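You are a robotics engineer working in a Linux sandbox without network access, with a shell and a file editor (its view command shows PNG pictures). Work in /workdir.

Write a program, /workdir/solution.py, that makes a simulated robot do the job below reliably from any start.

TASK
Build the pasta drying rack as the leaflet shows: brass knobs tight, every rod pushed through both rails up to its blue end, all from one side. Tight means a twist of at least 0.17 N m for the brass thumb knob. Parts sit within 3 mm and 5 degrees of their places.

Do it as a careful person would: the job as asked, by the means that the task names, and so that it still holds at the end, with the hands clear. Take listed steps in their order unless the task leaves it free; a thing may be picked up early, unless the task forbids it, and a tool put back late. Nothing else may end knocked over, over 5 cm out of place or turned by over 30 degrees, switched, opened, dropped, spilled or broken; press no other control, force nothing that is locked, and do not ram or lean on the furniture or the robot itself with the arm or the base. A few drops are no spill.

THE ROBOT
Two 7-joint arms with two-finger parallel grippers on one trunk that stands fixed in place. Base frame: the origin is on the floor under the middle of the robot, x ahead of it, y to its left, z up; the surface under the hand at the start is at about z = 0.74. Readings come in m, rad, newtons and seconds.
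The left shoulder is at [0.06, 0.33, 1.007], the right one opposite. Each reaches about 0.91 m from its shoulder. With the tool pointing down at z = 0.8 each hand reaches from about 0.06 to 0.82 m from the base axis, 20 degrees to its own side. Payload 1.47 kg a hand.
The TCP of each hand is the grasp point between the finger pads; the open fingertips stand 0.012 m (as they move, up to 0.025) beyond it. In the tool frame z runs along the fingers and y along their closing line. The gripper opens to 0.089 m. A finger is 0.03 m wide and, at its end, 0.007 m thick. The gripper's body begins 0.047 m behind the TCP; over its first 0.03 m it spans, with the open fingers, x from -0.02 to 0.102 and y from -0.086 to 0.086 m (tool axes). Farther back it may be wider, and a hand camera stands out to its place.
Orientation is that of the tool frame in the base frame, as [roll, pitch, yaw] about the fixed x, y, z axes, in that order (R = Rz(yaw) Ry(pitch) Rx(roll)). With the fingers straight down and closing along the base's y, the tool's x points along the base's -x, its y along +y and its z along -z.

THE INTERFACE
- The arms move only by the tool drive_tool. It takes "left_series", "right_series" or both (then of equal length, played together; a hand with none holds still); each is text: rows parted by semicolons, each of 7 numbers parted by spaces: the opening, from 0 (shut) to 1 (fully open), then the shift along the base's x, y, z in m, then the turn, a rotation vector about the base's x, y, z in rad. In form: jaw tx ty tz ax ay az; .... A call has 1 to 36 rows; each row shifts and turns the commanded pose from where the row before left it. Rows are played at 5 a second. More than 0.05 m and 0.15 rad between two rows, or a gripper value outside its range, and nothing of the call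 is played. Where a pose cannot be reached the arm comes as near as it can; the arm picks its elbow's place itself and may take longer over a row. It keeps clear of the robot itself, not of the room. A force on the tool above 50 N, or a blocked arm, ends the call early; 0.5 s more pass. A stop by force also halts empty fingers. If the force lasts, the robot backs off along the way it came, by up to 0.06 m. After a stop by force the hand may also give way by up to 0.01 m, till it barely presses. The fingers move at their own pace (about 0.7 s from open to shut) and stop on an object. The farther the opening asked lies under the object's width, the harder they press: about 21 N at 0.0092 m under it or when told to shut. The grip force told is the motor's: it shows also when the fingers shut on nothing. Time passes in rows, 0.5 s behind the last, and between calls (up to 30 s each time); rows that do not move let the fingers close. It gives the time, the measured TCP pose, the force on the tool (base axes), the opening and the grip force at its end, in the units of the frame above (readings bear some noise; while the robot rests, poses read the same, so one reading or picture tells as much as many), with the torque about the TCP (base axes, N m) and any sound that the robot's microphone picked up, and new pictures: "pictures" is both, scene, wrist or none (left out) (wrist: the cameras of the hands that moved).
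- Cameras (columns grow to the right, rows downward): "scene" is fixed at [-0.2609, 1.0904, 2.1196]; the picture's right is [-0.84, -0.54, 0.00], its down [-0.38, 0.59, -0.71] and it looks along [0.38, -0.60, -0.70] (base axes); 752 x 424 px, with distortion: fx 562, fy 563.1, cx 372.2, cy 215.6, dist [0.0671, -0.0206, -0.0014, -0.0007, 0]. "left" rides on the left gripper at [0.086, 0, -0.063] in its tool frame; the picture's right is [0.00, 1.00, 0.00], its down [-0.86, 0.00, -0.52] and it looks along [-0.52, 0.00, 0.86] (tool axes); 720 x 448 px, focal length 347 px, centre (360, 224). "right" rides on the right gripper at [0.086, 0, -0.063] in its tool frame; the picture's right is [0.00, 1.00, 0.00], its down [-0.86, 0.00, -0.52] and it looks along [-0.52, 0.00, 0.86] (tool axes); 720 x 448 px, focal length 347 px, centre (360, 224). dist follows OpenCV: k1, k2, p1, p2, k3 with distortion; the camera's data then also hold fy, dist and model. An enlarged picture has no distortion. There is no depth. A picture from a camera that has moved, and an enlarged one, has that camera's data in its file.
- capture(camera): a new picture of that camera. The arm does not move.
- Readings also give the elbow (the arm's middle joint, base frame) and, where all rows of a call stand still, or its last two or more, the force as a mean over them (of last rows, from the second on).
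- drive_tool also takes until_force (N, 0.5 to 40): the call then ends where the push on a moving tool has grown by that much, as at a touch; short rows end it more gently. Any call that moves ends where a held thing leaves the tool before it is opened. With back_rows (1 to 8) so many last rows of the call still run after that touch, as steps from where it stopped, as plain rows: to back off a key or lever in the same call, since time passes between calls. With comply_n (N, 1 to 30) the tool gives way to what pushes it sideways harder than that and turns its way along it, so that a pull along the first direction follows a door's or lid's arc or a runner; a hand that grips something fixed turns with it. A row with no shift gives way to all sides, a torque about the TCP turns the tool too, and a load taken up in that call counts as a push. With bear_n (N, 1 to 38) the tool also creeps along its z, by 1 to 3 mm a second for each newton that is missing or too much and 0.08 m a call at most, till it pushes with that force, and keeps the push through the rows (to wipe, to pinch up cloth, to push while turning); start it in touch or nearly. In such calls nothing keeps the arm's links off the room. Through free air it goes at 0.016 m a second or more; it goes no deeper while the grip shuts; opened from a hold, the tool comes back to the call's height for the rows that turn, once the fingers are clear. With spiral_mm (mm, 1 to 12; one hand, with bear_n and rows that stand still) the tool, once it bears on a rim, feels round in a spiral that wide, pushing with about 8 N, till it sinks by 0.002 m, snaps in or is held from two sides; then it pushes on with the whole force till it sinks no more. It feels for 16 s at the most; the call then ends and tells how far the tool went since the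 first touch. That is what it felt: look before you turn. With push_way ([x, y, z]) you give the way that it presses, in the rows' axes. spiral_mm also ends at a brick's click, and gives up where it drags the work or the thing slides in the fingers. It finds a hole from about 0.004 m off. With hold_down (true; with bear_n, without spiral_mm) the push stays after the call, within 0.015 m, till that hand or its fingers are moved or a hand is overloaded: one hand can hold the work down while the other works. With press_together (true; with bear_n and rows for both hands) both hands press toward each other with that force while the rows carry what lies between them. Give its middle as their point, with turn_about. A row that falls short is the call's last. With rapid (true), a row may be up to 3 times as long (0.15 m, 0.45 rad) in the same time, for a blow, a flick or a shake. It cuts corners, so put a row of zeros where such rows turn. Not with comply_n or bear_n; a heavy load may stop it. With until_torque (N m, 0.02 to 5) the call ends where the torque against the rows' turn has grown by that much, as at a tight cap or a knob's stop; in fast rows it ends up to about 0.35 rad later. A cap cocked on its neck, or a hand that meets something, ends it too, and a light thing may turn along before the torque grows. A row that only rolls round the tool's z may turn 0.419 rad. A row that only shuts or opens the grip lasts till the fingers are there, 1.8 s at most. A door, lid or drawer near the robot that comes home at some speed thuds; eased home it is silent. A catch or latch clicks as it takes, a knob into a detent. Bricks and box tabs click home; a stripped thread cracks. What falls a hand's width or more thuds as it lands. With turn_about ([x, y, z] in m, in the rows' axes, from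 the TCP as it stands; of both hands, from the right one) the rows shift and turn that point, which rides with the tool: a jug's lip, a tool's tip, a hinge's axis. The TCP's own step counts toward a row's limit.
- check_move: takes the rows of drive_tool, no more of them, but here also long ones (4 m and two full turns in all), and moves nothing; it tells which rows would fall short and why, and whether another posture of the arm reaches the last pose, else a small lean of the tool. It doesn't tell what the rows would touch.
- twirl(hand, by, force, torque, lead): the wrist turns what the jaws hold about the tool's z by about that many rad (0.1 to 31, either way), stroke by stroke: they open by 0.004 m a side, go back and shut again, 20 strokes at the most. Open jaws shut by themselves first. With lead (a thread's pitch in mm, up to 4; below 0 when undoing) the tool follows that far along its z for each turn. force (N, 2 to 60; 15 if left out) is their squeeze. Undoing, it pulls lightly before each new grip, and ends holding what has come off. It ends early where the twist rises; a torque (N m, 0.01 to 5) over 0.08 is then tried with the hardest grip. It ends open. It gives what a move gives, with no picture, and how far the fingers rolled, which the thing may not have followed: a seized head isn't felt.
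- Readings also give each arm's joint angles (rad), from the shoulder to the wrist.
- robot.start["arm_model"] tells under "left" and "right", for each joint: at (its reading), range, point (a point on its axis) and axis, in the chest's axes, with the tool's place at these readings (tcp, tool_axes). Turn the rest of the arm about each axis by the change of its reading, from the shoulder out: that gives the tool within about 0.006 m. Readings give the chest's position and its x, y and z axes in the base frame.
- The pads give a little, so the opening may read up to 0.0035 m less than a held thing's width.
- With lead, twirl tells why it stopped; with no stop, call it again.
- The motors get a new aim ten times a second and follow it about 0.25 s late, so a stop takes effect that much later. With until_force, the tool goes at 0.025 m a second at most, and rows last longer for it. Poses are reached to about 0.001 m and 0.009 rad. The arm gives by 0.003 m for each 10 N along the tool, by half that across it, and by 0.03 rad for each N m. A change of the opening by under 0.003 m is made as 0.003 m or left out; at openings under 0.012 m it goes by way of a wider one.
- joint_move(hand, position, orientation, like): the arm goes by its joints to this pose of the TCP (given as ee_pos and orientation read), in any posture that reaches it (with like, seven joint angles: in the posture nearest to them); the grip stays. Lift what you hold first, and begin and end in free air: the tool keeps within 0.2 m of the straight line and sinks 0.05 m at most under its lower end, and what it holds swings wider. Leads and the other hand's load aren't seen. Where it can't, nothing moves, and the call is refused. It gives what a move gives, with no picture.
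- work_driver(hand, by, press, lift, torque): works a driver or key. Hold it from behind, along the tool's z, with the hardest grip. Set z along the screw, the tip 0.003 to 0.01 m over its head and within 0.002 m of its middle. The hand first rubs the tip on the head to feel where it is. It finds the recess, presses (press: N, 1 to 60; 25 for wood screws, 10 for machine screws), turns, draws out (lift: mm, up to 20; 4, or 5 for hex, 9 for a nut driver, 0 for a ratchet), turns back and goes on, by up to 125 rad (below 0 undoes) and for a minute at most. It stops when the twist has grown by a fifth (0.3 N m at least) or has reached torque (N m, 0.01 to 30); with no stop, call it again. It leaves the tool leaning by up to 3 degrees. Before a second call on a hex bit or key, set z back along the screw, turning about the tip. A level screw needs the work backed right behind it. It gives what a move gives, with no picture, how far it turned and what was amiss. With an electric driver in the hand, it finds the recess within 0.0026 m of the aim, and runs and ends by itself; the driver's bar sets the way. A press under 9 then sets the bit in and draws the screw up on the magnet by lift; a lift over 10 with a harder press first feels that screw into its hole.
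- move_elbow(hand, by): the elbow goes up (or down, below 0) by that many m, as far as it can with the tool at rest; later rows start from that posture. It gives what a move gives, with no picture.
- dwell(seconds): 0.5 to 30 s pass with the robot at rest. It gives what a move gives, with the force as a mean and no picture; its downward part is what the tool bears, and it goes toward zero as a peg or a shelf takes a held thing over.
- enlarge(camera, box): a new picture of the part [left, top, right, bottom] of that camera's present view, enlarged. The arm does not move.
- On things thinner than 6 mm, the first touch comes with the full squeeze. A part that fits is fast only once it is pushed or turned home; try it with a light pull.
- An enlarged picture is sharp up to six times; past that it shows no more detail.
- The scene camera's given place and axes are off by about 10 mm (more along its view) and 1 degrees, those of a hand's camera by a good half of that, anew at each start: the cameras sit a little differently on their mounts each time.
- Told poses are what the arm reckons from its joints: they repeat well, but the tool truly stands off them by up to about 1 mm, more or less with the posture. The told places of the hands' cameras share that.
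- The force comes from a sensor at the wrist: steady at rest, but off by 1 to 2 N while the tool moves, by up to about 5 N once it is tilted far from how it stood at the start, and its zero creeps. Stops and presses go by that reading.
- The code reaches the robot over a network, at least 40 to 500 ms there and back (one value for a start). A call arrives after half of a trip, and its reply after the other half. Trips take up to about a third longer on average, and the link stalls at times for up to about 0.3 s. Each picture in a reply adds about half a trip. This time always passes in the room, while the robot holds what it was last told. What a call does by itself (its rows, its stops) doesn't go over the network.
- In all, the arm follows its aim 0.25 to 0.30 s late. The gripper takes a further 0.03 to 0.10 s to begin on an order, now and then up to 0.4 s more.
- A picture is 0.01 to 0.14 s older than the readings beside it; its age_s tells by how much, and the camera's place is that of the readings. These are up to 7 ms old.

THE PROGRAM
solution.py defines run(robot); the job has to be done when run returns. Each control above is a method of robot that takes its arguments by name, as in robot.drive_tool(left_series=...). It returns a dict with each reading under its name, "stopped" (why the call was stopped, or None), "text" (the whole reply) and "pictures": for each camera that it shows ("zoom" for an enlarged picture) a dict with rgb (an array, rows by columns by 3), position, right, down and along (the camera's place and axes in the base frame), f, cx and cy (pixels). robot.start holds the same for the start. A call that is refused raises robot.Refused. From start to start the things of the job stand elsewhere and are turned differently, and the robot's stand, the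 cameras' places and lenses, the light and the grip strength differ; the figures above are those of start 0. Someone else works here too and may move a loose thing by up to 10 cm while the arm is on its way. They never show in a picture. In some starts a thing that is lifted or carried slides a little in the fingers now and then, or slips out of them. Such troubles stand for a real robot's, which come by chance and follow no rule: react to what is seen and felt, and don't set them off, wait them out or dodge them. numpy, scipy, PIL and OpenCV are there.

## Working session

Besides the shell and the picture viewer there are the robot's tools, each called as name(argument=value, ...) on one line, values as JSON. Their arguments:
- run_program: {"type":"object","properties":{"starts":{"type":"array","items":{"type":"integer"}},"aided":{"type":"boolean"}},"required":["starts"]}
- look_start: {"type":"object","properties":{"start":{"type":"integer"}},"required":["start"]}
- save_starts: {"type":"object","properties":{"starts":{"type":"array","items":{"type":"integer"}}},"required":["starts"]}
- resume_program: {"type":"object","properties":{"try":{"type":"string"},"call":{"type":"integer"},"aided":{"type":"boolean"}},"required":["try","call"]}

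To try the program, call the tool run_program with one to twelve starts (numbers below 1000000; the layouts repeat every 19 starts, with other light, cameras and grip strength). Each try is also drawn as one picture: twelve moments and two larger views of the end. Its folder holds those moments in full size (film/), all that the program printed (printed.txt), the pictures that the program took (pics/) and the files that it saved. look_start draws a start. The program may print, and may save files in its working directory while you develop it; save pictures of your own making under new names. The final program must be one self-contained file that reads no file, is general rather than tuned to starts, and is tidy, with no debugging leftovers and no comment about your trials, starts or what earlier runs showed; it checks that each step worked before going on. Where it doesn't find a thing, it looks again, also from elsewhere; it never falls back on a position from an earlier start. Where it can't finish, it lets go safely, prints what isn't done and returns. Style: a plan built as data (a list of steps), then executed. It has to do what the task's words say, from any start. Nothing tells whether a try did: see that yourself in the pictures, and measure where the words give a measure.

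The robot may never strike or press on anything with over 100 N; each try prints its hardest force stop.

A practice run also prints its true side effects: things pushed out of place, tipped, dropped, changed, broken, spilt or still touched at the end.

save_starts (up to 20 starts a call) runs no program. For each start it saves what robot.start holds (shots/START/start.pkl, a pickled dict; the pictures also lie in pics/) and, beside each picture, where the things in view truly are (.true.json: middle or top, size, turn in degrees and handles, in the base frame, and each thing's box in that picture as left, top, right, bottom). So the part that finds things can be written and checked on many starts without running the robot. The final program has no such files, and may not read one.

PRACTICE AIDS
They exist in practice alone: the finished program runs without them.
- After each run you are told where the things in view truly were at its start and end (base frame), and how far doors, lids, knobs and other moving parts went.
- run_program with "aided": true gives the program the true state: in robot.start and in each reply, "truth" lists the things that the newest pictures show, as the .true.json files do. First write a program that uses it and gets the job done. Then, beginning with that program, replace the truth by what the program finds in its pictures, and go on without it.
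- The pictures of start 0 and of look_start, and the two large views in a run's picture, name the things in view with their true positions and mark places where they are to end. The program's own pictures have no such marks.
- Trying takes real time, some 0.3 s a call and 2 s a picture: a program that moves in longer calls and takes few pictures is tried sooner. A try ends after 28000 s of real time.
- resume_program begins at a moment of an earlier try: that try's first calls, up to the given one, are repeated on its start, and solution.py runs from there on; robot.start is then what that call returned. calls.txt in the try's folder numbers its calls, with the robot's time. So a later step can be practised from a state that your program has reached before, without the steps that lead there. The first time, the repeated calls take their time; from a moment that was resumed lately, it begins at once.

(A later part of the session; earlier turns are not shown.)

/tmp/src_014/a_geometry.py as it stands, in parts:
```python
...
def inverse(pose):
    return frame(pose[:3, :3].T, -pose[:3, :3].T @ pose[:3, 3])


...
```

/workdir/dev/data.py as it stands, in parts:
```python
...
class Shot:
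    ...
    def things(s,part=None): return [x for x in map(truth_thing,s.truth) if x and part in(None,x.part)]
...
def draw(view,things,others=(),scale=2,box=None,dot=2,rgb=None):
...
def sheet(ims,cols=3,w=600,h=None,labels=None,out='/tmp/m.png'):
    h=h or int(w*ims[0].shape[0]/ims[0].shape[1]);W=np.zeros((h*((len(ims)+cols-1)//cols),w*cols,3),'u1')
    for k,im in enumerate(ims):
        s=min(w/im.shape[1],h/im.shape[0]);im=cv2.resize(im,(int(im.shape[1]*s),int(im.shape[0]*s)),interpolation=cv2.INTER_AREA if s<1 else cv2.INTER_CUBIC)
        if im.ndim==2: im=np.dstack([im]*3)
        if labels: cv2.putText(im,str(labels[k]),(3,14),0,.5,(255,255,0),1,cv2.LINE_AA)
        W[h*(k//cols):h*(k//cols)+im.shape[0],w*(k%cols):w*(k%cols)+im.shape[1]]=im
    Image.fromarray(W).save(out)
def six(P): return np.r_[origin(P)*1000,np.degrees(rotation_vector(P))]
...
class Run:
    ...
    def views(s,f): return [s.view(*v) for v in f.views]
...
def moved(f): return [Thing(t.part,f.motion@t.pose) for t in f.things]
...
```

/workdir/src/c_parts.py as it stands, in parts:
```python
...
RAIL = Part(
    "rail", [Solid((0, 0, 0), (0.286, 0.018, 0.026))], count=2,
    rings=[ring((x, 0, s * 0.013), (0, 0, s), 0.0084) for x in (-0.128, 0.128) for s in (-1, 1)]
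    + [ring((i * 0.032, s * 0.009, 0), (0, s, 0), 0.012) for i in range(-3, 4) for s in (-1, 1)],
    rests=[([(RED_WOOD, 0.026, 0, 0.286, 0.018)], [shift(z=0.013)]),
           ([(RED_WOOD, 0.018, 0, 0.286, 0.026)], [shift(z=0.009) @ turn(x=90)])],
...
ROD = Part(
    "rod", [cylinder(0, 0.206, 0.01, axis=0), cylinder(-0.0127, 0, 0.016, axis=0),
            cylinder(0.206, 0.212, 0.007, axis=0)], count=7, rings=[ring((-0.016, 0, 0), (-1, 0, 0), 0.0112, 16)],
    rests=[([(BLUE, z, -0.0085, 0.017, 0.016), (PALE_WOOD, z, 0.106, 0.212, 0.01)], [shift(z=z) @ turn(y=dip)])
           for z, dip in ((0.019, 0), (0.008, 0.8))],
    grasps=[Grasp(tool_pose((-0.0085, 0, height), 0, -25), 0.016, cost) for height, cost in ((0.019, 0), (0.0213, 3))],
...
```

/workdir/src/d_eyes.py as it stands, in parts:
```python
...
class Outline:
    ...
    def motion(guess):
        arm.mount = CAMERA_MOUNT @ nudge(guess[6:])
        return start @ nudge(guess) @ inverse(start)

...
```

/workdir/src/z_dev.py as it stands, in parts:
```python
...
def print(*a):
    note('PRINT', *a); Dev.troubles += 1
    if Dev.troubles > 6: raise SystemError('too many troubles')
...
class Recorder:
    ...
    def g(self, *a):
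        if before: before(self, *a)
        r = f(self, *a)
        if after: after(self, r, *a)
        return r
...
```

run_program(starts=[40,41,42,43,44,45,46,47,48,49,50,51], aided=true)

```text
start 40: the program ran to its end; ended at 1409 s after 382 calls; force stops 0; side effects: none; picture: runs/015_start40/film.png
truly, at the start (base frame, m): pasta rack base middle [0.532, -0.046, 0.754], turned -83.0 degrees; rack leg middle [0.508, 0.345, 0.836], turned -90.0 degrees; rack leg middle [0.568, 0.345, 0.836], turned -90.0 degrees; rack leg middle [0.628, 0.345, 0.836], turned -90.0 degrees; rack leg middle [0.688, 0.345, 0.836], turned -90.0 degrees; rack rail middle [0.593, 0.136, 0.753], turned -81.0 degrees; rack rail middle [0.539, 0.213, 0.753], turned -95.0 degrees; drying rod middle [0.444, -0.337, 0.759], turned 180.0 degrees; drying rod middle [0.486, -0.337, 0.759], turned 180.0 degrees; drying rod middle [0.526, -0.337, 0.759], turned 0.0 degrees; drying rod middle [0.57, -0.337, 0.759], turned 180.0 degrees; drying rod middle [0.61, -0.337, 0.759], turned 0.0 degrees; drying rod middle [0.654, -0.337, 0.759], turned 180.0 degrees; drying rod middle [0.696, -0.337, 0.759], turned 180.0 degrees; brass thumb knob middle [0.431, 0.319, 0.747], turned -153.0 degrees; brass thumb knob middle [0.806, 0.309, 0.747], turned -89.0 degrees
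truly, at the end (base frame, m): pasta rack base middle [0.532, -0.046, 0.754], turned -83.0 degrees; rack leg middle [0.669, -0.115, 0.84], turned -86.0 degrees; rack leg middle [0.395, 0.024, 0.84], turned -174.0 degrees; rack leg middle [0.415, -0.145, 0.84], turned -175.0 degrees; rack leg middle [0.65, 0.053, 0.84], turned -86.0 degrees; rack rail middle [0.523, 0.038, 0.906], turned -83.0 degrees; rack rail middle [0.542, -0.13, 0.906], turned -83.0 degrees; drying rod middle [0.444, -0.337, 0.759], turned 180.0 degrees; drying rod middle [0.486, -0.337, 0.759], turned 180.0 degrees; drying rod middle [0.526, -0.337, 0.759], turned 0.0 degrees; drying rod middle [0.57, -0.337, 0.759], turned 180.0 degrees; drying rod middle [0.61, -0.337, 0.759], turned 0.0 degrees; drying rod middle [0.654, -0.337, 0.759], turned 180.0 degrees; drying rod middle [0.696, -0.337, 0.759], turned 180.0 degrees; brass thumb knob middle [0.669, -0.115, 0.926], turned 146.0 degrees; brass thumb knob middle [0.65, 0.053, 0.926], turned -137.0 degrees

start 41: the program ran to its end; ended at 603 s after 228 calls; force stops 0; side effects: none; picture: runs/015_start41/film.png
truly, at the start (base frame, m): pasta rack base middle [0.569, 0.012, 0.754], turned -92.0 degrees; rack leg middle [0.508, 0.445, 0.836], turned -90.0 degrees; rack leg middle [0.568, 0.445, 0.836], turned -90.0 degrees; rack leg middle [0.628, 0.445, 0.836], turned -90.0 degrees; rack leg middle [0.688, 0.445, 0.836], turned -90.0 degrees; rack rail middle [0.386, 0.021, 0.753], turned 179.0 degrees; rack rail middle [0.533, 0.318, 0.753], turned -89.0 degrees; drying rod middle [0.444, -0.237, 0.759], turned 180.0 degrees; drying rod middle [0.486, -0.237, 0.759], turned 180.0 degrees; drying rod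 middle [0.526, -0.237, 0.759], turned 0.0 degrees; drying rod middle [0.57, -0.237, 0.759], turned 180.0 degrees; drying rod middle [0.61, -0.237, 0.759], turned 0.0 degrees; drying rod middle [0.654, -0.237, 0.759], turned 180.0 degrees; drying rod middle [0.696, -0.237, 0.759], turned 180.0 degrees; brass thumb knob middle [0.711, 0.346, 0.747], turned 137.0 degrees; brass thumb knob middle [0.531, 0.367, 0.747], turned 70.0 degrees
truly, at the end (base frame, m): pasta rack base middle [0.563, 0.012, 0.754], turned -91.0 degrees; rack leg middle [0.689, -0.075, 0.84], turned -91.0 degrees; rack leg middle [0.692, 0.095, 0.84], turned -91.0 degrees; rack leg middle [0.436, 0.1, 0.84], turned -91.0 degrees; rack leg middle [0.433, -0.071, 0.84], turned 180.0 degrees; rack rail middle [0.386, 0.021, 0.753], turned 179.0 degrees; rack rail middle [0.562, -0.073, 0.906], turned -91.0 degrees; drying rod middle [0.444, -0.237, 0.759], turned 180.0 degrees; drying rod middle [0.486, -0.237, 0.759], turned 180.0 degrees; drying rod middle [0.526, -0.237, 0.759], turned 0.0 degrees; drying rod middle [0.57, -0.237, 0.759], turned 180.0 degrees; drying rod middle [0.61, -0.237, 0.759], turned 0.0 degrees; drying rod middle [0.654, -0.237, 0.759], turned 180.0 degrees; drying rod middle [0.696, -0.237, 0.759], turned 180.0 degrees; brass thumb knob middle [0.711, 0.346, 0.747], turned 137.0 degrees; brass thumb knob middle [0.531, 0.367, 0.747], turned 70.0 degrees

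start 42: the program ran to its end; ended at 1335 s after 536 calls; force stops 0; side effects: none; picture: runs/015_start42/film.png
truly, at the start (base frame, m): pasta rack base middle [0.599, 0.02, 0.754], turned -95.0 degrees; rack leg middle [0.508, 0.395, 0.836], turned -90.0 degrees; rack leg middle [0.568, 0.395, 0.836], turned -90.0 degrees; rack leg middle [0.628, 0.395, 0.836], turned -90.0 degrees; rack leg middle [0.688, 0.395, 0.836], turned -90.0 degrees; rack rail middle [0.563, 0.187, 0.753], turned -90.0 degrees; rack rail middle [0.649, 0.273, 0.753], turned -89.0 degrees; drying rod middle [0.444, -0.287, 0.759], turned 180.0 degrees; drying rod middle [0.486, -0.287, 0.759], turned 180.0 degrees; drying rod middle [0.526, -0.287, 0.759], turned 0.0 degrees; drying rod middle [0.57, -0.287, 0.759], turned 180.0 degrees; drying rod middle [0.61, -0.287, 0.759], turned 0.0 degrees; drying rod middle [0.654, -0.287, 0.759], turned 180.0 degrees; drying rod middle [0.696, -0.287, 0.759], turned 180.0 degrees; brass thumb knob middle [0.542, 0.34, 0.747], turned -50.0 degrees; brass thumb knob middle [0.534, 0.502, 0.747], turned -139.0 degrees
truly, at the end (base frame, m): pasta rack base middle [0.576, 0.02, 0.754], turned -94.0 degrees; rack leg middle [0.697, -0.074, 0.84], turned -97.0 degrees; rack leg middle [0.71, 0.095, 0.84], turned -96.0 degrees; rack leg middle [0.442, -0.055, 0.84], turned -97.0 degrees; rack rail middle [0.57, -0.065, 0.906], turned -95.0 degrees; rack rail middle [0.582, 0.104, 0.906], turned -95.0 degrees; drying rod middle [0.672, 0.015, 0.905], turned 176.0 degrees; drying rod middle [0.512, 0.028, 0.905], turned -4.0 degrees; drying rod middle [0.544, 0.026, 0.905], turned -4.0 degrees; drying rod middle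 [0.576, 0.023, 0.905], turned -4.0 degrees; drying rod middle [0.608, 0.021, 0.905], turned -4.0 degrees; drying rod middle [0.64, 0.018, 0.905], turned -4.0 degrees; drying rod middle [0.48, 0.031, 0.905], turned 176.0 degrees; brass thumb knob middle [0.442, -0.055, 0.926], turned -142.0 degrees; brass thumb knob middle [0.71, 0.095, 0.926], turned 172.0 degrees; brass thumb knob middle [0.697, -0.074, 0.926], turned 78.0 degrees

start 43: the program ran to its end; ended at 902 s after 288 calls; force stops 0; side effects: none; picture: runs/015_start43/film.png
truly, at the start (base frame, m): pasta rack base middle [0.508, -0.057, 0.754], turned -93.0 degrees; rack leg middle [0.408, 0.345, 0.836], turned -90.0 degrees; rack leg middle [0.468, 0.345, 0.836], turned -90.0 degrees; rack leg middle [0.528, 0.345, 0.836], turned -90.0 degrees; rack leg middle [0.588, 0.345, 0.836], turned -90.0 degrees; rack rail middle [0.483, 0.116, 0.753], turned -93.0 degrees; rack rail middle [0.507, 0.17, 0.753], turned -86.0 degrees; drying rod middle [0.344, -0.337, 0.759], turned 180.0 degrees; drying rod middle [0.386, -0.337, 0.759], turned 180.0 degrees; drying rod middle [0.426, -0.337, 0.759], turned 0.0 degrees; drying rod middle [0.47, -0.337, 0.759], turned 180.0 degrees; drying rod middle [0.51, -0.337, 0.759], turned 0.0 degrees; drying rod middle [0.554, -0.337, 0.759], turned 180.0 degrees; drying rod middle [0.596, -0.337, 0.759], turned 180.0 degrees; brass thumb knob middle [0.453, 0.418, 0.747], turned 9.0 degrees; brass thumb knob middle [0.288, 0.379, 0.747], turned 109.0 degrees
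truly, at the end (base frame, m): pasta rack base middle [0.508, -0.057, 0.754], turned -93.0 degrees; rack leg middle [0.631, -0.149, 0.84], turned -93.0 degrees; rack leg middle [0.641, 0.02, 0.84], turned -93.0 degrees; rack leg middle [0.376, -0.135, 0.84], turned 177.0 degrees; rack leg middle [0.5, 0.209, 0.767], turned -15.0 degrees; rack rail middle [0.483, 0.116, 0.753], turned -93.0 degrees; rack rail middle [0.505, 0.167, 0.753], turned -86.0 degrees; drying rod middle [0.344, -0.337, 0.759], turned 180.0 degrees; drying rod middle [0.386, -0.337, 0.759], turned 180.0 degrees; drying rod middle [0.426, -0.337, 0.759], turned 0.0 degrees; drying rod middle [0.47, -0.337, 0.759], turned 180.0 degrees; drying rod middle [0.51, -0.337, 0.759], turned 0.0 degrees; drying rod middle [0.554, -0.337, 0.759], turned 180.0 degrees; drying rod middle [0.596, -0.337, 0.759], turned 180.0 degrees; brass thumb knob middle [0.453, 0.418, 0.747], turned 9.0 degrees; brass thumb knob middle [0.288, 0.379, 0.747], turned 109.0 degrees

start 44: the program ran to its end; ended at 1330 s after 551 calls; force stops 0; side effects: none; picture: runs/015_start44/film.png
truly, at the start (base frame, m): pasta rack base middle [0.496, 0.035, 0.754], turned -83.0 degrees; rack leg middle [0.458, 0.445, 0.836], turned -90.0 degrees; rack leg middle [0.518, 0.445, 0.836], turned -90.0 degrees; rack leg middle [0.578, 0.445, 0.836], turned -90.0 degrees; rack leg middle [0.638, 0.445, 0.836], turned -90.0 degrees; rack rail middle [0.55, 0.254, 0.753], turned -88.0 degrees; rack rail middle [0.523, 0.295, 0.753], turned -90.0 degrees; drying rod middle [0.394, -0.237, 0.759], turned 180.0 degrees; drying rod middle [0.436, -0.237, 0.759], turned 180.0 degrees; drying rod middle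 [0.476, -0.237, 0.759], turned 0.0 degrees; drying rod middle [0.52, -0.237, 0.759], turned 180.0 degrees; drying rod middle [0.56, -0.237, 0.759], turned 0.0 degrees; drying rod middle [0.604, -0.237, 0.759], turned 180.0 degrees; drying rod middle [0.646, -0.237, 0.759], turned 180.0 degrees; brass thumb knob middle [0.341, 0.321, 0.747], turned -36.0 degrees; brass thumb knob middle [0.792, 0.291, 0.747], turned 1.0 degrees
truly, at the end (base frame, m): pasta rack base middle [0.488, -0.008, 0.754], turned -82.0 degrees; rack leg middle [0.626, -0.074, 0.84], turned -84.0 degrees; rack leg middle [0.35, 0.059, 0.84], turned -174.0 degrees; rack leg middle [0.373, -0.109, 0.84], turned -174.0 degrees; rack leg middle [0.603, 0.094, 0.84], turned -84.0 degrees; rack rail middle [0.477, 0.077, 0.906], turned -82.0 degrees; rack rail middle [0.5, -0.092, 0.906], turned -82.0 degrees; drying rod middle [0.583, 0.009, 0.905], turned -172.0 degrees; drying rod middle [0.551, 0.005, 0.905], turned -172.0 degrees; drying rod middle [0.52, 0.0, 0.905], turned 8.0 degrees; drying rod middle [0.488, -0.004, 0.905], turned -172.0 degrees; drying rod middle [0.456, -0.008, 0.905], turned 8.0 degrees; drying rod middle [0.425, -0.013, 0.905], turned -172.0 degrees; drying rod middle [0.393, -0.017, 0.905], turned -172.0 degrees; brass thumb knob middle [0.626, -0.074, 0.926], turned -79.0 degrees; brass thumb knob middle [0.35, 0.059, 0.926], turned -55.0 degrees

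start 45: the program ran to its end; ended at 1403 s after 424 calls; force stops 0; side effects: pasta knob3 is still touched; picture: runs/015_start45/film.png
truly, at the start (base frame, m): pasta rack base middle [0.534, 0.036, 0.754], turned -95.0 degrees; rack leg middle [0.508, 0.395, 0.836], turned -90.0 degrees; rack leg middle [0.568, 0.395, 0.836], turned -90.0 degrees; rack leg middle [0.628, 0.395, 0.836], turned -90.0 degrees; rack leg middle [0.688, 0.395, 0.836], turned -90.0 degrees; rack rail middle [0.568, 0.195, 0.753], turned -87.0 degrees; rack rail middle [0.576, 0.236, 0.753], turned -91.0 degrees; drying rod middle [0.444, -0.287, 0.759], turned 180.0 degrees; drying rod middle [0.486, -0.287, 0.759], turned 180.0 degrees; drying rod middle [0.526, -0.287, 0.759], turned 0.0 degrees; drying rod middle [0.57, -0.287, 0.759], turned 180.0 degrees; drying rod middle [0.61, -0.287, 0.759], turned 0.0 degrees; drying rod middle [0.654, -0.287, 0.759], turned 180.0 degrees; drying rod middle [0.696, -0.287, 0.759], turned 180.0 degrees; brass thumb knob middle [0.448, 0.388, 0.747], turned 110.0 degrees; brass thumb knob middle [0.565, 0.445, 0.747], turned -101.0 degrees
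truly, at the end (base frame, m): pasta rack base middle [0.534, 0.036, 0.754], turned -95.0 degrees; rack leg middle [0.653, -0.061, 0.84], turned -96.0 degrees; rack leg middle [0.415, 0.134, 0.84], turned -97.0 degrees; rack leg middle [0.398, -0.037, 0.84], turned -98.0 degrees; rack leg middle [0.669, 0.109, 0.84], turned -97.0 degrees; rack rail middle [0.526, -0.049, 0.906], turned -96.0 degrees; rack rail middle [0.542, 0.121, 0.906], turned -96.0 degrees; drying rod middle [0.444, -0.287, 0.759], turned 180.0 degrees; drying rod middle [0.486, -0.287, 0.759], turned 180.0 degrees; drying rod middle [0.526, -0.287, 0.759], turned 0.0 degrees; drying rod middle [0.57, -0.287, 0.759], turned 180.0 degrees; drying rod middle [0.61, -0.287, 0.759], turned 0.0 degrees; drying rod middle [0.654, -0.287, 0.759], turned 180.0 degrees; drying rod middle [0.696, -0.287, 0.759], turned 180.0 degrees; brass thumb knob middle [0.669, 0.109, 0.926], turned 70.0 degrees; brass thumb knob middle [0.398, -0.037, 0.926], turned 179.0 degrees

start 46: the program ran to its end; ended at 1401 s after 603 calls; force stops 0; side effects: pasta rod6 is still touched; picture: runs/015_start46/film.png
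truly, at the start (base frame, m): pasta rack base middle [0.627, -0.106, 0.754], turned -97.0 degrees; rack leg middle [0.558, 0.295, 0.836], turned -90.0 degrees; rack leg middle [0.618, 0.295, 0.836], turned -90.0 degrees; rack leg middle [0.678, 0.295, 0.836], turned -90.0 degrees; rack leg middle [0.738, 0.295, 0.836], turned -90.0 degrees; rack rail middle [0.562, 0.066, 0.753], turned -95.0 degrees; rack rail middle [0.572, 0.172, 0.753], turned -72.0 degrees; drying rod middle [0.494, -0.387, 0.759], turned 180.0 degrees; drying rod middle [0.536, -0.387, 0.759], turned 180.0 degrees; drying rod middle [0.576, -0.387, 0.759], turned 0.0 degrees; drying rod middle [0.62, -0.387, 0.759], turned 180.0 degrees; drying rod middle [0.66, -0.387, 0.759], turned 0.0 degrees; drying rod middle [0.704, -0.387, 0.759], turned 180.0 degrees; drying rod middle [0.746, -0.387, 0.759], turned 180.0 degrees; brass thumb knob middle [0.851, 0.277, 0.747], turned -64.0 degrees; brass thumb knob middle [0.448, 0.319, 0.747], turned -94.0 degrees
truly, at the end (base frame, m): pasta rack base middle [0.478, -0.197, 0.753], turned -89.0 degrees; rack leg middle [0.352, -0.284, 0.838], turned 179.0 degrees; rack leg middle [0.348, -0.114, 0.837], turned -91.0 degrees; rack rail middle [0.475, -0.112, 0.905], turned -89.0 degrees; rack rail middle [0.478, -0.281, 0.905], turned -88.0 degrees; drying rod middle [0.509, -0.192, 0.904], turned 1.0 degrees; drying rod middle [0.477, -0.193, 0.904], turned -179.0 degrees; drying rod middle [0.445, -0.194, 0.904], turned 1.0 degrees; drying rod middle [0.414, -0.268, 0.904], turned 180.0 degrees; drying rod middle [0.744, -0.389, 0.809], turned 18.0 degrees; brass thumb knob middle [0.607, -0.278, 0.926], turned -144.0 degrees; brass thumb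 knob middle [0.351, -0.284, 0.923], turned -58.0 degrees; brass thumb knob middle [0.603, -0.109, 0.926], turned -14.0 degrees; leaflet middle [0.954, -0.425, 0.873], turned -84.0 degrees

start 47: the program ran to its end; ended at 540 s after 217 calls; force stops 0; side effects: none; picture: runs/015_start47/film.png
truly, at the start (base frame, m): pasta rack base middle [0.531, -0.054, 0.754], turned -75.0 degrees; rack leg middle [0.458, 0.345, 0.836], turned -90.0 degrees; rack leg middle [0.518, 0.345, 0.836], turned -90.0 degrees; rack leg middle [0.578, 0.345, 0.836], turned -90.0 degrees; rack leg middle [0.638, 0.345, 0.836], turned -90.0 degrees; rack rail middle [0.592, 0.138, 0.753], turned -97.0 degrees; rack rail middle [0.56, 0.213, 0.753], turned -81.0 degrees; drying rod middle [0.394, -0.337, 0.759], turned 180.0 degrees; drying rod middle [0.436, -0.337, 0.759], turned 180.0 degrees; drying rod middle [0.476, -0.337, 0.759], turned 0.0 degrees; drying rod middle [0.52, -0.337, 0.759], turned 180.0 degrees; drying rod middle [0.56, -0.337, 0.759], turned 0.0 degrees; drying rod middle [0.604, -0.337, 0.759], turned 180.0 degrees; drying rod middle [0.646, -0.337, 0.759], turned 180.0 degrees; brass thumb knob middle [0.347, 0.427, 0.747], turned 60.0 degrees; brass thumb knob middle [0.487, 0.286, 0.747], turned -10.0 degrees
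truly, at the end (base frame, m): pasta rack base middle [0.531, -0.054, 0.754], turned -75.0 degrees; rack leg middle [0.676, -0.102, 0.84], turned -165.0 degrees; rack leg middle [0.632, 0.062, 0.84], turned -74.0 degrees; rack leg middle [0.385, -0.006, 0.84], turned -164.0 degrees; rack leg middle [0.43, -0.17, 0.84], turned -164.0 degrees; rack rail middle [0.509, 0.028, 0.906], turned -74.0 degrees; rack rail middle [0.554, -0.136, 0.906], turned -75.0 degrees; drying rod middle [0.394, -0.337, 0.759], turned 180.0 degrees; drying rod middle [0.436, -0.337, 0.759], turned 180.0 degrees; drying rod middle [0.476, -0.337, 0.759], turned 0.0 degrees; drying rod middle [0.52, -0.337, 0.759], turned 180.0 degrees; drying rod middle [0.56, -0.337, 0.759], turned 0.0 degrees; drying rod middle [0.604, -0.337, 0.759], turned 180.0 degrees; drying rod middle [0.646, -0.337, 0.759], turned 180.0 degrees; brass thumb knob middle [0.347, 0.427, 0.747], turned 60.0 degrees; brass thumb knob middle [0.487, 0.286, 0.747], turned -10.0 degrees

start 48: the program ran to its end; ended at 1405 s after 518 calls; force stops 0; side effects: pasta rod6 is still touched; picture: runs/015_start48/film.png
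truly, at the start (base frame, m): pasta rack base middle [0.574, -0.033, 0.754], turned -96.0 degrees; rack leg middle [0.508, 0.345, 0.836], turned -90.0 degrees; rack leg middle [0.568, 0.345, 0.836], turned -90.0 degrees; rack leg middle [0.628, 0.345, 0.836], turned -90.0 degrees; rack leg middle [0.688, 0.345, 0.836], turned -90.0 degrees; rack rail middle [0.589, 0.141, 0.753], turned -82.0 degrees; rack rail middle [0.627, 0.226, 0.753], turned -82.0 degrees; drying rod middle [0.444, -0.337, 0.759], turned 180.0 degrees; drying rod middle [0.486, -0.337, 0.759], turned 180.0 degrees; drying rod middle [0.526, -0.337, 0.759], turned 0.0 degrees; drying rod middle [0.57, -0.337, 0.759], turned 180.0 degrees; drying rod middle [0.61, -0.337, 0.759], turned 0.0 degrees; drying rod middle [0.654, -0.337, 0.759], turned 180.0 degrees; drying rod middle [0.696, -0.337, 0.759], turned 180.0 degrees; brass thumb knob middle [0.424, 0.274, 0.747], turned 82.0 degrees; brass thumb knob middle [0.463, 0.418, 0.747], turned 147.0 degrees
truly, at the end (base frame, m): pasta rack base middle [0.523, -0.048, 0.754], turned -97.0 degrees; rack leg middle [0.64, -0.147, 0.84], turned -99.0 degrees; rack leg middle [0.66, 0.022, 0.84], turned -99.0 degrees; rack leg middle [0.385, -0.117, 0.84], turned 171.0 degrees; rack leg middle [0.406, 0.052, 0.84], turned -99.0 degrees; rack rail middle [0.513, -0.132, 0.906], turned -97.0 degrees; rack rail middle [0.533, 0.037, 0.906], turned -97.0 degrees; drying rod middle [0.619, -0.056, 0.905], turned 173.0 degrees; drying rod middle [0.587, -0.052, 0.905], turned 173.0 degrees; drying rod middle [0.555, -0.048, 0.905], turned -7.0 degrees; drying rod middle [0.524, -0.044, 0.905], turned 173.0 degrees; drying rod middle [0.492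, -0.041, 0.905], turned -7.0 degrees; drying rod middle [0.46, -0.036, 0.905], turned 173.0 degrees; drying rod middle [0.422, -0.089, 0.906], turned 174.0 degrees; brass thumb knob middle [0.64, -0.147, 0.926], turned 24.0 degrees; brass thumb knob middle [0.66, 0.022, 0.926], turned 89.0 degrees

start 49: the program ran to its end; ended at 1200 s after 488 calls; force stops 0; side effects: none; picture: runs/015_start49/film.png
truly, at the start (base frame, m): pasta rack base middle [0.604, -0.03, 0.754], turned -97.0 degrees; rack leg middle [0.558, 0.395, 0.836], turned -90.0 degrees; rack leg middle [0.618, 0.395, 0.836], turned -90.0 degrees; rack leg middle [0.678, 0.395, 0.836], turned -90.0 degrees; rack leg middle [0.738, 0.395, 0.836], turned -90.0 degrees; rack rail middle [0.563, 0.146, 0.753], turned -91.0 degrees; rack rail middle [0.599, 0.228, 0.753], turned -77.0 degrees; drying rod middle [0.494, -0.287, 0.759], turned 180.0 degrees; drying rod middle [0.536, -0.287, 0.759], turned 180.0 degrees; drying rod middle [0.576, -0.287, 0.759], turned 0.0 degrees; drying rod middle [0.62, -0.287, 0.759], turned 180.0 degrees; drying rod middle [0.66, -0.287, 0.759], turned 0.0 degrees; drying rod middle [0.704, -0.287, 0.759], turned 180.0 degrees; drying rod middle [0.746, -0.287, 0.759], turned 180.0 degrees; brass thumb knob middle [0.59, 0.343, 0.747], turned 80.0 degrees; brass thumb knob middle [0.781, 0.33, 0.747], turned 103.0 degrees
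truly, at the end (base frame, m): pasta rack base middle [0.521, -0.038, 0.754], turned -98.0 degrees; rack leg middle [0.635, -0.141, 0.84], turned -100.0 degrees; rack leg middle [0.66, 0.028, 0.84], turned -100.0 degrees; rack leg middle [0.382, -0.104, 0.84], turned 169.0 degrees; rack leg middle [0.407, 0.065, 0.84], turned -101.0 degrees; rack rail middle [0.509, -0.123, 0.906], turned -98.0 degrees; rack rail middle [0.534, 0.046, 0.906], turned -99.0 degrees; drying rod middle [0.617, -0.05, 0.905], turned 172.0 degrees; drying rod middle [0.585, -0.045, 0.905], turned 172.0 degrees; drying rod middle [0.554, -0.04, 0.905], turned -8.0 degrees; drying rod middle [0.522, -0.036, 0.905], turned 172.0 degrees; drying rod middle [0.49, -0.031, 0.905], turned -8.0 degrees; drying rod middle [0.459, -0.026, 0.905], turned 172.0 degrees; drying rod middle [0.427, -0.022, 0.905], turned 172.0 degrees; brass thumb knob middle [0.382, -0.104, 0.926], turned -8.0 degrees; brass thumb knob middle [0.66, 0.028, 0.926], turned 58.0 degrees

start 50: the program ran to its end; ended at 1405 s after 546 calls; force stops 0; side effects: pasta rod5 is still touched; pasta rod6 is still touched; picture: runs/015_start50/film.png
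truly, at the start (base frame, m): pasta rack base middle [0.568, 0.008, 0.754], turned -103.0 degrees; rack leg middle [0.508, 0.395, 0.836], turned -90.0 degrees; rack leg middle [0.568, 0.395, 0.836], turned -90.0 degrees; rack leg middle [0.628, 0.395, 0.836], turned -90.0 degrees; rack leg middle [0.688, 0.395, 0.836], turned -90.0 degrees; rack rail middle [0.599, 0.206, 0.753], turned -91.0 degrees; rack rail middle [0.521, 0.286, 0.753], turned -92.0 degrees; drying rod middle [0.444, -0.287, 0.759], turned 180.0 degrees; drying rod middle [0.486, -0.287, 0.759], turned 180.0 degrees; drying rod middle [0.526, -0.287, 0.759], turned 0.0 degrees; drying rod middle [0.57, -0.287, 0.759], turned 180.0 degrees; drying rod middle [0.61, -0.287, 0.759], turned 0.0 degrees; drying rod middle [0.654, -0.287, 0.759], turned 180.0 degrees; drying rod middle [0.696, -0.287, 0.759], turned 180.0 degrees; brass thumb knob middle [0.7, 0.296, 0.747], turned -167.0 degrees; brass thumb knob middle [0.586, 0.347, 0.747], turned -169.0 degrees
truly, at the end (base frame, m): pasta rack base middle [0.488, -0.056, 0.754], turned -107.0 degrees; rack leg middle [0.591, -0.17, 0.841], turned -106.0 degrees; rack leg middle [0.635, -0.012, 0.84], turned -108.0 degrees; rack leg middle [0.391, 0.063, 0.84], turned -110.0 degrees; rack leg middle [0.347, -0.094, 0.855], turned -111.0 degrees; rack rail middle [0.513, 0.025, 0.906], turned -107.0 degrees; rack rail middle [0.475, -0.128, 0.914], turned -107.0 degrees; drying rod middle [0.587, -0.073, 0.907], turned 169.0 degrees; drying rod middle [0.557, -0.063, 0.908], turned 172.0 degrees; drying rod middle [0.526, -0.053, 0.908], turned -27.0 degrees; drying rod middle [0.496, -0.044, 0.909], turned 178.0 degrees; drying rod middle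 [0.465, -0.037, 0.91], turned -32.0 degrees; drying rod middle [0.418, -0.096, 0.915], turned -170.0 degrees; drying rod middle [0.405, -0.117, 0.899], turned 171.0 degrees; brass thumb knob middle [0.636, -0.012, 0.926], turned 147.0 degrees; brass thumb knob middle [0.391, 0.063, 0.926], turned 72.0 degrees

start 51: the program ran to its end; ended at 1402 s after 553 calls; force stops 0; side effects: none; picture: runs/015_start51/film.png
truly, at the start (base frame, m): pasta rack base middle [0.611, 0.009, 0.754], turned -95.0 degrees; rack leg middle [0.508, 0.395, 0.836], turned -90.0 degrees; rack leg middle [0.568, 0.395, 0.836], turned -90.0 degrees; rack leg middle [0.628, 0.395, 0.836], turned -90.0 degrees; rack leg middle [0.688, 0.395, 0.836], turned -90.0 degrees; rack rail middle [0.745, 0.18, 0.753], turned -92.0 degrees; rack rail middle [0.651, 0.269, 0.753], turned 70.0 degrees; drying rod middle [0.444, -0.287, 0.759], turned 180.0 degrees; drying rod middle [0.486, -0.287, 0.759], turned 180.0 degrees; drying rod middle [0.526, -0.287, 0.759], turned 0.0 degrees; drying rod middle [0.57, -0.287, 0.759], turned 180.0 degrees; drying rod middle [0.61, -0.287, 0.759], turned 0.0 degrees; drying rod middle [0.654, -0.287, 0.759], turned 180.0 degrees; drying rod middle [0.696, -0.287, 0.759], turned 180.0 degrees; brass thumb knob middle [0.451, 0.25, 0.747], turned 101.0 degrees; brass thumb knob middle [0.462, 0.192, 0.747], turned 149.0 degrees
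truly, at the end (base frame, m): pasta rack base middle [0.542, 0.008, 0.754], turned -94.0 degrees; rack leg middle [0.664, -0.086, 0.84], turned -96.0 degrees; rack leg middle [0.676, 0.083, 0.84], turned -96.0 degrees; rack leg middle [0.421, 0.103, 0.84], turned -97.0 degrees; rack leg middle [0.408, -0.066, 0.84], turned 173.0 degrees; rack rail middle [0.548, 0.092, 0.906], turned -94.0 degrees; rack rail middle [0.536, -0.076, 0.906], turned 86.0 degrees; drying rod middle [0.638, 0.003, 0.905], turned 176.0 degrees; drying rod middle [0.606, 0.006, 0.905], turned 176.0 degrees; drying rod middle [0.574, 0.008, 0.905], turned -4.0 degrees; drying rod middle [0.541, -0.009, 0.905], turned 176.0 degrees; drying rod middle [0.61, -0.287, 0.759], turned 0.0 degrees; drying rod middle [0.654, -0.287, 0.759], turned 180.0 degrees; drying rod middle [0.696, -0.287, 0.759], turned 180.0 degrees; brass thumb knob middle [0.676, 0.083, 0.926], turned 77.0 degrees; brass thumb knob middle [0.408, -0.066, 0.926], turned 95.0 degrees
```

```bash
cd /workdir && for s in 40 41 42 43 44 45 46 47 48 49 50 51; do echo "##### $s"; grep -E "PRINT|MISSED|SPIRAL|FORCED|END|Error" runs/015_start$s/out.txt | cut -c1-200 | awk '{k=$1" "$2" "$3" "$4; if(k==p){n++} else {if(n>0)print "      (x"n" more)"; n=0; print}; p=k}' | head -16; done
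```

```text
##### 40
PRINT Trouble in mount: the rail is not where it was
      (x1 more)
PRINT Trouble in tighten: the knob is not tight on the rail
      (x2 more)
    if s.time > TIME_LIMIT: raise SystemError('time limit')
SystemError: time limit
END t 1409.1 calls 382
##### 41
PRINT Trouble in mount: the fingers met something beside the rail
      (x4 more)
PRINT Not done: rail 1, knob (1, -1), tighten knob (1, -1), knob (1, 1), tighten knob (1, 1), knob (-1, -1), tighten knob (-1, -1), knob (-1, 1), tighten knob (-1, 1), rod 3, rod 2, rod 1, rod 0, rod 
END t 603.2 calls 228
##### 42
   push leg -5 MISSED [-0.4 -0.1 17.4 -0.1 -0.2  0.1] touch [ 0.2 -0.3 -0.2]
      (x7 more)
PRINT Trouble in mount: the leg does not go in
   FORCED 2
   SPIRAL [ 1.4 -0.5 -2.5] 17.2 s stopped: None [-2.8  1.1  6.7] ["left joints allow a turn about the tool's z of: [3.316, -3.665]", 'the left tool went since the first touch: [0.0009, -0.0001, -0.002
PRINT Trouble in mount: the rod is not where it was
PRINT The rack is built.
END t 1334.5 calls 536
##### 43
PRINT Trouble in mount: the leg is not in its place
      (x5 more)
PRINT Not done: leg (-1, 1), rail -1, rail 1, knob (1, -1), tighten knob (1, -1), knob (1, 1), tighten knob (1, 1), knob (-1, -1), tighten knob (-1, -1), knob (-1, 1), tighten knob (-1, 1), rod 3, rod
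    if Dev.troubles > 6: raise SystemError('too many troubles')
SystemError: too many troubles
END t 902.4 calls 288
##### 44
   push leg -5 MISSED [ 0.2 -0.  14.8  0.1 -0.2  0.2] touch [-0.1 -0.3 -0.3]
   FORCED 1
   SPIRAL [-4.2 -1.5 -5.4] 7.3 s stopped: stopped in row 2 (left hand): it sank and bears again, or is held from two sides; the commanded pose is now the measured one [0.2 0.2 0.4] ["left joints allow
   push rod 22 MISSED [-35.5  -0.2  -0.4   0.2  -0.2   0.1] touch [ 0.8 -1.4 -1.5]
      (x9 more)
PRINT Trouble in mount: the rod does not go home
   push rod 22 MISSED [-34.   -0.4  -0.6  -0.   -0.2  -0.3] touch [ 3.  -1.3 -1.1]
      (x5 more)
PRINT The rack is built.
END t 1330.2 calls 551
##### 45
   push leg -5 MISSED [ 0.1  0.5 15.1 -0.1  0.1 -0.2] touch [0.  0.  0.4]
PRINT Trouble in mount: the rail is not in its place
      (x2 more)
   FORCED 2
PRINT Trouble in tighten: the knob is not tight on the rail
      (x1 more)
    if s.time > TIME_LIMIT: raise SystemError('time limit')
SystemError: time limit
END t 1403.2 calls 424
##### 46
   FORCED 1
   SPIRAL [-3.8  1.8 -5.8] 7.1 s stopped: stopped in row 2 (left hand): it sank and bears again, or is held from two sides; the commanded pose is now the measured one [ 0.5 -1.   0.6] ["left joints al
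   push rod 22 MISSED [-34.2  -0.5  -0.7  -0.1  -0.2  -0.2] touch [-0.3 -1.8 -1.1]
      (x15 more)
PRINT Trouble in mount: the rod is not in its place
   push rod 58 MISSED [-201.4    0.5    1.     0.1    0.2   -0.1] touch [-0.4 -2.  -0.6]
      (x7 more)
PRINT Trouble in mount: the rod does not go in
    if s.time > TIME_LIMIT: raise SystemError('time limit')
SystemError: time limit
END t 1400.9 calls 603
##### 47
PRINT Trouble in mount: the left hand can't reach its aim
      (x4 more)
PRINT Not done: knob (1, -1), tighten knob (1, -1), knob (1, 1), tighten knob (1, 1), knob (-1, -1), tighten knob (-1, -1), knob (-1, 1), tighten knob (-1, 1), rod 3, rod 2, rod 1, rod 0, rod -1, rod 
END t 540.0 calls 217
##### 48
   push leg -5 MISSED [-0.6  0.1 15.7 -0.3 -0.1 -0.2] touch [-0.2  0.4 -0.1]
PRINT Trouble in mount: the part slipped out of the fingers
   FORCED 1
   SPIRAL [-5.   0.8 -5.1] 11.5 s stopped: stopped in row 2 (left hand): it sank and bears again, or is held from two sides; the commanded pose is now the measured one [-0.1  0.1  1.3] ["left joints a
   push rod 22 MISSED [-35.8  -0.1  -0.3   0.    0.   -0.4] touch [ 0.  -1.   1.4]
      (x9 more)
    if s.time > TIME_LIMIT: raise SystemError('time limit')
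SystemError: time limit
END t 1405.0 calls 518
##### 49
   FORCED 0
   SPIRAL [-1.9 -1.7 -5.6] 4.9 s stopped: stopped in row 2 (left hand): it sank and bears again, or is held from two sides; the commanded pose is now the measured one [ 0.2 -0.2  0.5] ["left joints al
   push rod 22 MISSED [-34.4  -0.1  -0.7  -0.3  -0.2  -0.2] touch [ 0.4 -2.3 -0.6]
      (x7 more)
PRINT The rack is built.
END t 1199.8 calls 488
##### 50
   FORCED 1
   SPIRAL [ 1.6 -0.1 -0.4] 17.5 s stopped: None [-0.8  0.5  5.9] ["left joints allow a turn about the tool's z of: [3.316, -2.793]", 'the left tool went since the first touch: [0.0009, 0.0, -0.0005]']
   push knob -5 MISSED [-2.3 -0.4  4.5  0.   0.4 -1. ] free [-0.8  0.5  5.9]
   SPIRAL [ 1.6 -0.6 -6.1] 17.6 s stopped: None [-2.5  0.9  7.3] ["left joints allow a turn about the tool's z of: [3.491, -2.793]", 'the left tool went since the first touch: [0.0011, -0.0003, -0.002
   push rod 22 MISSED [-32.3  -0.2  -0.7  -0.2   0.2  -0.2] touch [ 0.3 -2.2 -1.6]
      (x11 more)
PRINT Trouble in mount: the rod is not in its place
   push rod 58 MISSED [-195.2   -0.5    0.9   -0.1   -0.3    0.1] touch [ 0.1 -1.   0.4]
      (x5 more)
    if s.time > TIME_LIMIT: raise SystemError('time limit')
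SystemError: time limit
END t 1404.6 calls 546
##### 51
   push leg -5 MISSED [-0.2  0.7 14.9  0.  -0.2 -0.2] touch [-0.7  0.8  0.9]
   push rail -5 MISSED [-0.3  0.3 36.2 -0.1  0.2 -0.1] touch [-0.2  0.2  0.2]
      (x7 more)
PRINT Trouble in mount: the rail does not go in
   push rail -5 MISSED [-0.2  0.4 32.4  0.2  0.4 -0.1] touch [-0.2  0.3  0.6]
      (x7 more)
PRINT Trouble in mount: the rail does not go in
   push rail -5 MISSED [-0.5 -0.2 22.4 -0.2 -0.1  0.2] touch [0.8 0.5 0.2]
      (x3 more)
   FORCED 2
   SPIRAL [ 0.5 -0.1 -2.5] 17.4 s stopped: None [-1.7  0.9  9.6] ["left joints allow a turn about the tool's z of: [3.491, -3.316]", 'the left tool went since the first touch: [0.0004, -0.0002, -0.002
    if s.time > TIME_LIMIT: raise SystemError('time limit')
SystemError: time limit
END t 1402.4 calls 553
```

```bash
cd /workdir && sed -n '/=== mount rod 3/,$p' runs/015_start49/out.txt | cut -c1-150 | head -70
```

```text
=== mount rod 3 t 826.7 call 293
   hold right [ 0.494 -0.284  0.759] cost 0 lean [ 26. -14.] roll -78 -113
   c296 inspect rod 0.87 [ 1.3 -0.2  0.   0.   0.   0.1] true [ 0.1  0.8 -0.4] tilt 90
   c302 sight_load rod 0.93 [-0.7 -0.3  1.  -0.  -0.   0.2] true [ 0.3  1.5 -1.2] tilt 90
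   c302 sight_load rod 0.91 [ 1.1 -0.3  0.1 -0.  -0.2  0.2] true [-0.  -0.3 -0.7] tilt 90
   c302 track_rack base 0.91 [ 0.9 -1.9 -0.8 -0.1 -0.2  0.5] true [0.7 0.7 0.8] tilt 0
   c302 sight_seat rail 0.87 [ 0.   0.1  0.3 -0.   0.   0. ] true 
   push rod 58 home [-57.8   0.2  -0.2   0.1   0.2  -0.4] free [ 1.1 -0.6 -0.5]
   c306 sight_load rod 0.90 [-1.4 -0.   0.7 -0.  -1.   0. ] true [-0.1  0.6 -2.1] tilt 90
   c306 sight_load rod 0.87 [ 0.1 -0.   0.1 -0.  -1.1  0. ] true [-0.4 -0.8 -1.7] tilt 90
   c306 sight_seat rail 0.56 LOW [-0.   0.   0.1 -0.  -0.   0. ] true 
   push rod 22 home [-22.5  -0.5  -0.2   0.1  -0.3   0.1] free [ 2.1 -2.6 -2. ]
   c311 track_rack base 0.94 [ 1.4 -0.6 -0.3 -0.1 -0.1 -0. ] true [-0.7  1.4  0.3] tilt 0
   c311 sight_seat rail 0.74 [ 0.1  1.2  1.1 -0.2 -0.  -0.1] true 
   c311 measure rod 0.89 [-3.1 -0.5 -0.3  0.  -0.6  0.2] true [ 0.4  1.4 -1.8] tilt 90
   press rod 25.9 -> -4.5
=== mount rod 2 t 871.9 call 315
   hold right [ 0.536 -0.283  0.759] cost 0 lean [ 26. -14.] roll -78 -114
   c317 inspect rod 0.86 [ 1.4 -0.1  0.1 -0.   0.   0.1] true [-0.2  0.5 -0.3] tilt 90
   c323 sight_load rod 0.92 [-1.2 -0.2  1.4 -0.   0.2  0.1] true [-0.5  1.5 -1.1] tilt 90
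   c323 sight_load rod 0.89 [ 1.3 -0.2  0.1 -0.  -0.1  0.1] true [-1.  -1.  -0.4] tilt 90
   c323 track_rack base 0.93 [-1.3  0.6 -0.8 -0.1 -0.2 -0. ] true [0.6 0.7 0.8] tilt 0
   c323 sight_seat rail 0.86 [ 0.  -0.2  0.2 -0.   0.   0. ] true 
   push rod 58 home [-57.3  -0.3   0.    0.2   0.1  -0.1] free [ 0.4 -0.3 -0.6]
   c327 sight_load rod 0.90 [-1.7 -0.1  1.  -0.  -0.7  0.1] true [ 0.3  0.6 -2.5] tilt 90
   c327 sight_load rod 0.84 [-0.1  0.   0.1 -0.  -1.   0.1] true [-0.  -1.1 -2. ] tilt 90
   c327 sight_seat rail 0.53 LOW [-0.   0.   0.2 -0.  -0.   0. ] true 
   push rod 22 MISSED [-34.4  -0.1  -0.7  -0.3  -0.2  -0.2] touch [ 0.4 -2.3 -0.6]
   c332 sight_load rod 0.73 [-1.3 -0.1  0.8 -0.  -0.7 -0.4] true [ 0.5 -0.4 -4.7] tilt 88
   c332 sight_load rod 0.70 [ 0.1 -0.1  0.1 -0.  -0.9 -0.4] true [ 0.2 -1.8 -4.2] tilt 88
   c332 sight_seat rail 0.50 LOW [ 0.   0.   0.3 -0.  -0.   0. ] true 
   push rod 22 MISSED [-34.5  -0.6  -1.    0.1   0.2  -0. ] touch [ 0.  -2.9 -1.5]
   c337 sight_load rod 0.87 [-2.3 -0.1  1.1  0.   0.5 -0.7] true [ 0.   0.7 -0.8] tilt 89
   c337 sight_load rod 0.82 [-0.4 -0.   0.1  0.   0.3 -0.7] true [-0.4 -1.3 -0.1] tilt 89
   c337 sight_seat rail 0.67 [-0.  -0.4  0.1 -0.  -0.   0. ] true 
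   push rod 22 MISSED [-50.2  -2.5   1.8  -0.2   0.6  -0.2] touch [-1.2 -1.3 -3.3]
   c342 sight_load rod 0.90 [-2.  -0.   1.  -0.   1.   1.2] true [ 0.3  0.6 -0.8] tilt 89
   c342 sight_load rod 0.86 [-0.1  0.   0.1 -0.   0.8  1.2] true [-0.  -1.2 -0.2] tilt 89
   c342 sight_seat rail 0.72 [ 0.   0.4 -0.8 -0.   0.   0. ] true 
   push rod 22 MISSED [-53.2  -1.5  -0.8  -0.2   0.   -0.5] touch [ 3.9 -1.9 -0.4]
   c347 sight_load rod 0.87 [-1.8 -0.   0.9  0.   0.2 -0.5] true [-0.1  1.2 -1.1] tilt 89
   c347 sight_load rod 0.83 [-0.   0.   0.1  0.  -0.  -0.5] true [-0.6 -0.5 -0.6] tilt 89
   c347 sight_seat rail 0.66 [ 0.  -1.4  1.1 -0.  -0.   0. ] true 
   push rod 22 MISSED [-50.9  -1.2   1.2   0.1   0.3   0. ] touch [ 1.9 -2.1  0.7]
   c352 sight_load rod 0.87 [-1.3 -0.   0.7 -0.   0.7  0.1] true [-0.3  0.6 -0.9] tilt 91
   c352 sight_load rod 0.84 [ 0.1 -0.   0.1 -0.   0.6  0.1] true [-0.6 -0.7 -0.5] tilt 91
   c352 sight_seat rail 0.62 LOW [-0.  -2.  -0.4 -0.   0.   0. ] true 
   push rod 22 MISSED [-53.   -0.    0.1  -0.2   0.2  -0.2] touch [ 1.3 -2.2 -1.6]
   c357 sight_load rod 0.89 [-1.6 -0.   0.8 -0.   0.5  0.2] true [-0.2  1.3 -0.9] tilt 88
   c357 sight_load rod 0.86 [-0.2 -0.   0.1 -0.   0.3  0.2] true [-0.5 -0.1 -0.4] tilt 88
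   c357 sight_seat rail 0.69 [ 0.  -1.3  0.  -0.  -0.   0. ] true 
   push rod 22 MISSED [-52.   -0.4   0.2  -0.1   0.1  -0.4] touch [-0.4 -2.6 -0.3]
   c362 sight_load rod 0.91 [-1.6  0.   0.8  0.   0.3 -0.2] true [-0.3  0.7 -1.1] tilt 90
   c362 sight_load rod 0.89 [-0.  -0.   0.1 -0.   0.1 -0.2] true [-0.7 -0.9 -0.6] tilt 90
   c362 sight_seat rail 0.71 [ 0.  -0.2 -0.2 -0.   0.   0. ] true 
   push rod 22 MISSED [-52.3  -2.2   0.2  -0.4  -0.1   0.2] touch [ 2.8 -1.9 -0.9]
   c369 sight_load rod 0.92 [-1.7  0.1  0.8 -0.  -0.7  0.7] true [-0.2  1.5 -1.2] tilt 91
   c369 sight_load rod 0.90 [-0.2  0.1  0.1 -0.  -0.8  0.7] true [-0.5  0.1 -0.8] tilt 91
   c369 track_rack base 0.91 [-1.7 -7.  -0.8 -0.  -0.3 -1.3] true [0.3 0.8 0.8] tilt 0
   c369 sight_seat rail 0.83 [ 0.  -0.5  0.2 -0.   0.   0. ] true 
   push rod 58 home [-58.5   0.3   0.4   0.1  -0.1   0.1] free [ 0.5 -0.3 -0.5]
   c373 sight_load rod 0.87 [-1.4  0.   0.7 -0.  -0.6 -0.2] true [-0.1  1.2 -2. ] tilt 90
   c373 sight_load rod 0.86 [-0.1  0.   0.1 -0.  -0.7 -0.2] true [-0.4 -0.1 -1.7] tilt 90
   c373 sight_seat rail 0.54 LOW [-0.   0.  -0.1 -0.   0.   0. ] true 
   push rod 22 home [-22.   -0.6  -0.5  -0.2   0.5  -0.2] free [ 1.1 -1.3 -2.2]
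   c378 track_rack base 0.95 [ 1.3 -0.5  0.2 -0.  -0.2 -0. ] true [-1.   1.3 -0.2] tilt 0
   c378 sight_seat rail 0.75 [-0.   1.1  0.8 -0.2 -0.  -0.1] true 
   c378 measure rod 0.90 [-2.4 -0.6 -0.4  0.  -0.5  0.3] true [-0.5  1.2 -2.2] tilt 90
   press rod 24.8 -> -5.6
=== mount rod 1 t 977.3 call 382
```

```bash
cd /workdir && for s in 42 44 46 48 49 50 51; do echo "## $s"; sed -n '/=== mount rod 3/,$p' runs/015_start$s/out.txt | grep -E "===|push|press" | awk '{ if($1=="===") printf "\n%s%s:", $3,$4; else if($1=="push") {gsub(/\[/,"",$0); printf " %s%s", ($4=="home"?"h":"M"), $5} else printf " P%s", $5}'; echo; done
```

```text
## 42

rod3: h-57.9 h-21.8 P-4.4
rod2: h-57.5 h-21.5 P-4.0
rod1: h-57. h-22. P-3.6
rod0: h-57.7 h-22. P-4.8
rod-1: h-57. h-21.2 P-4.6
rod-2: h-57.9 h-21.8 P-5.1
rod-3: h-56.7 h-22. P-5.0
t1331.2:
## 44

rod3: h-58. h-22.1 P-5.4
rod2: h-58. h-21.7 P-6.0
rod1: h-57.8 M-35.5 M-49.8 M-50.4 M-34.7 h-25.8 P-6.4
rod0: h-57.6 M-34.6 M-49.2 h-25.1 P-5.5
rod-1: h-57.6 M-34.1 M-48.6 h-24.1 P-7.4
rod-2: h-57.7 M-34.3 M-48.4 h-23.8 P-8.1
rod-3: h-58. M-34. M-47. M-51.1 M-51.5 M-40.4 M-50.1 h-25.5 P-6.9
t1327.2:
## 46

rod3: h-58.4 h-21.8 P-6.2
rod2: h-57.8 M-34.2 M-53. M-49.6 M-49.6 M-32.4 M-53.8 M-54. M-51.4 h-57.4 h-21.9 P-5.0
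rod1: h-57.5 h-22.3 P-5.5
rod0: h-57.9 h-22.1 P-5.5
rod-1: h-57.7 h-22.2 P-5.1
rod-2: h-58.3 M-34.5 M-51.2 M-52.5 M-52.4 M-52.9 M-53.4 M-54.1 M-55.5 M-201.4 M-202.3 M-202.7 M-201.7 M-201.1 M-200.9 M-201.8 M-198.8
## 48

rod3: h-57.3 h-22.6 P-5.0
rod2: h-57.5 h-22.1 P-4.1
rod1: h-57.5 M-35.8 M-36.8 M-52.2 M-48.9 M-51. M-51.9 M-55.5 h-28.2 P-5.9
rod0: h-57.4 M-32.3 M-47.3 M-47.3 h-24.5 P-5.9
rod-1: h-57.7 h-21.5 P-6.3
rod-2: h-58. h-21.1 P-7.1
rod-3: h-57.4 Ppart.entry
## 49

rod3: h-57.8 h-22.5 P-4.5
rod2: h-57.3 M-34.4 M-34.5 M-50.2 M-53.2 M-50.9 M-53. M-52. M-52.3 h-58.5 h-22. P-5.6
rod1: h-57.7 h-22.2 P-5.9
rod0: h-57.6 h-22.3 P-5.1
rod-1: h-57.6 h-22.6 P-5.0
rod-2: h-57.4 h-22.5 P-6.5
rod-3: h-58. h-21.4 P-6.7
t1196.2:
## 50

rod3: h-58.3 M-32.3 M-49.2 M-52.3 h-24.2 P-5.8
rod2: h-58. h-22.2 P-5.9
rod1: h-57.6 h-22. P-5.6
rod0: h-57.8 h-21.6 P-5.6
rod-1: h-58.3 M-55.5 h-21.5 P-5.9
rod-2: h-57.3 M-33.3 M-58.4 M-56.5 M-58. M-56.8 M-56.1 M-55.3 M-51.5 M-195.2 M-193.4 M-193.3 M-194.7 M-195.3 M-81.
## 51

rod3: h-57.6 h-22.2 P-4.0
rod2: h-58.2 h-21.3 P-4.4
rod1: h-57.2 h-22.4 P-4.7
rod0: h-58. h-21.4 Pand Pin
```

```bash
cd /workdir/dev && cat > t16.py <<'E'
from data import *
ims=[];labs=[]
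for name,calls in(('015_start49',(302,306,327,332)),('015_start42',None),('015_start44',None)):
    R=Run(name)
    F=[f for f in R.fits if f.who=='sight_load' and f.part is ROD and f.spread[2]<.2]
    F=[f for f in F if f.call in calls] if calls else F[1:6:4]
    for f in F:
        v=R.views(f)[1];T=moved(f);g=[x for x in R.fits if x.who=='sight_seat' and x.call==f.call][0]
        im=draw(v,T+moved(g),[o for o in f.others if not(o.part is RAIL and np.allclose(o.pose,g.things[0].pose,atol=.01))],scale=1,dot=2,rgb=v.rgb)
        ims.append(im[::-1,::-1].copy());labs.append(f'{name[-2:]} c{f.call} {six(inverse(f.pivot)@f.motion@f.pivot)[4:].round(1)}')
print(ims[0].shape);sheet(ims,4,450,450,labels=labs)
E
python3 t16.py
```

```text
(448, 720, 3)
```

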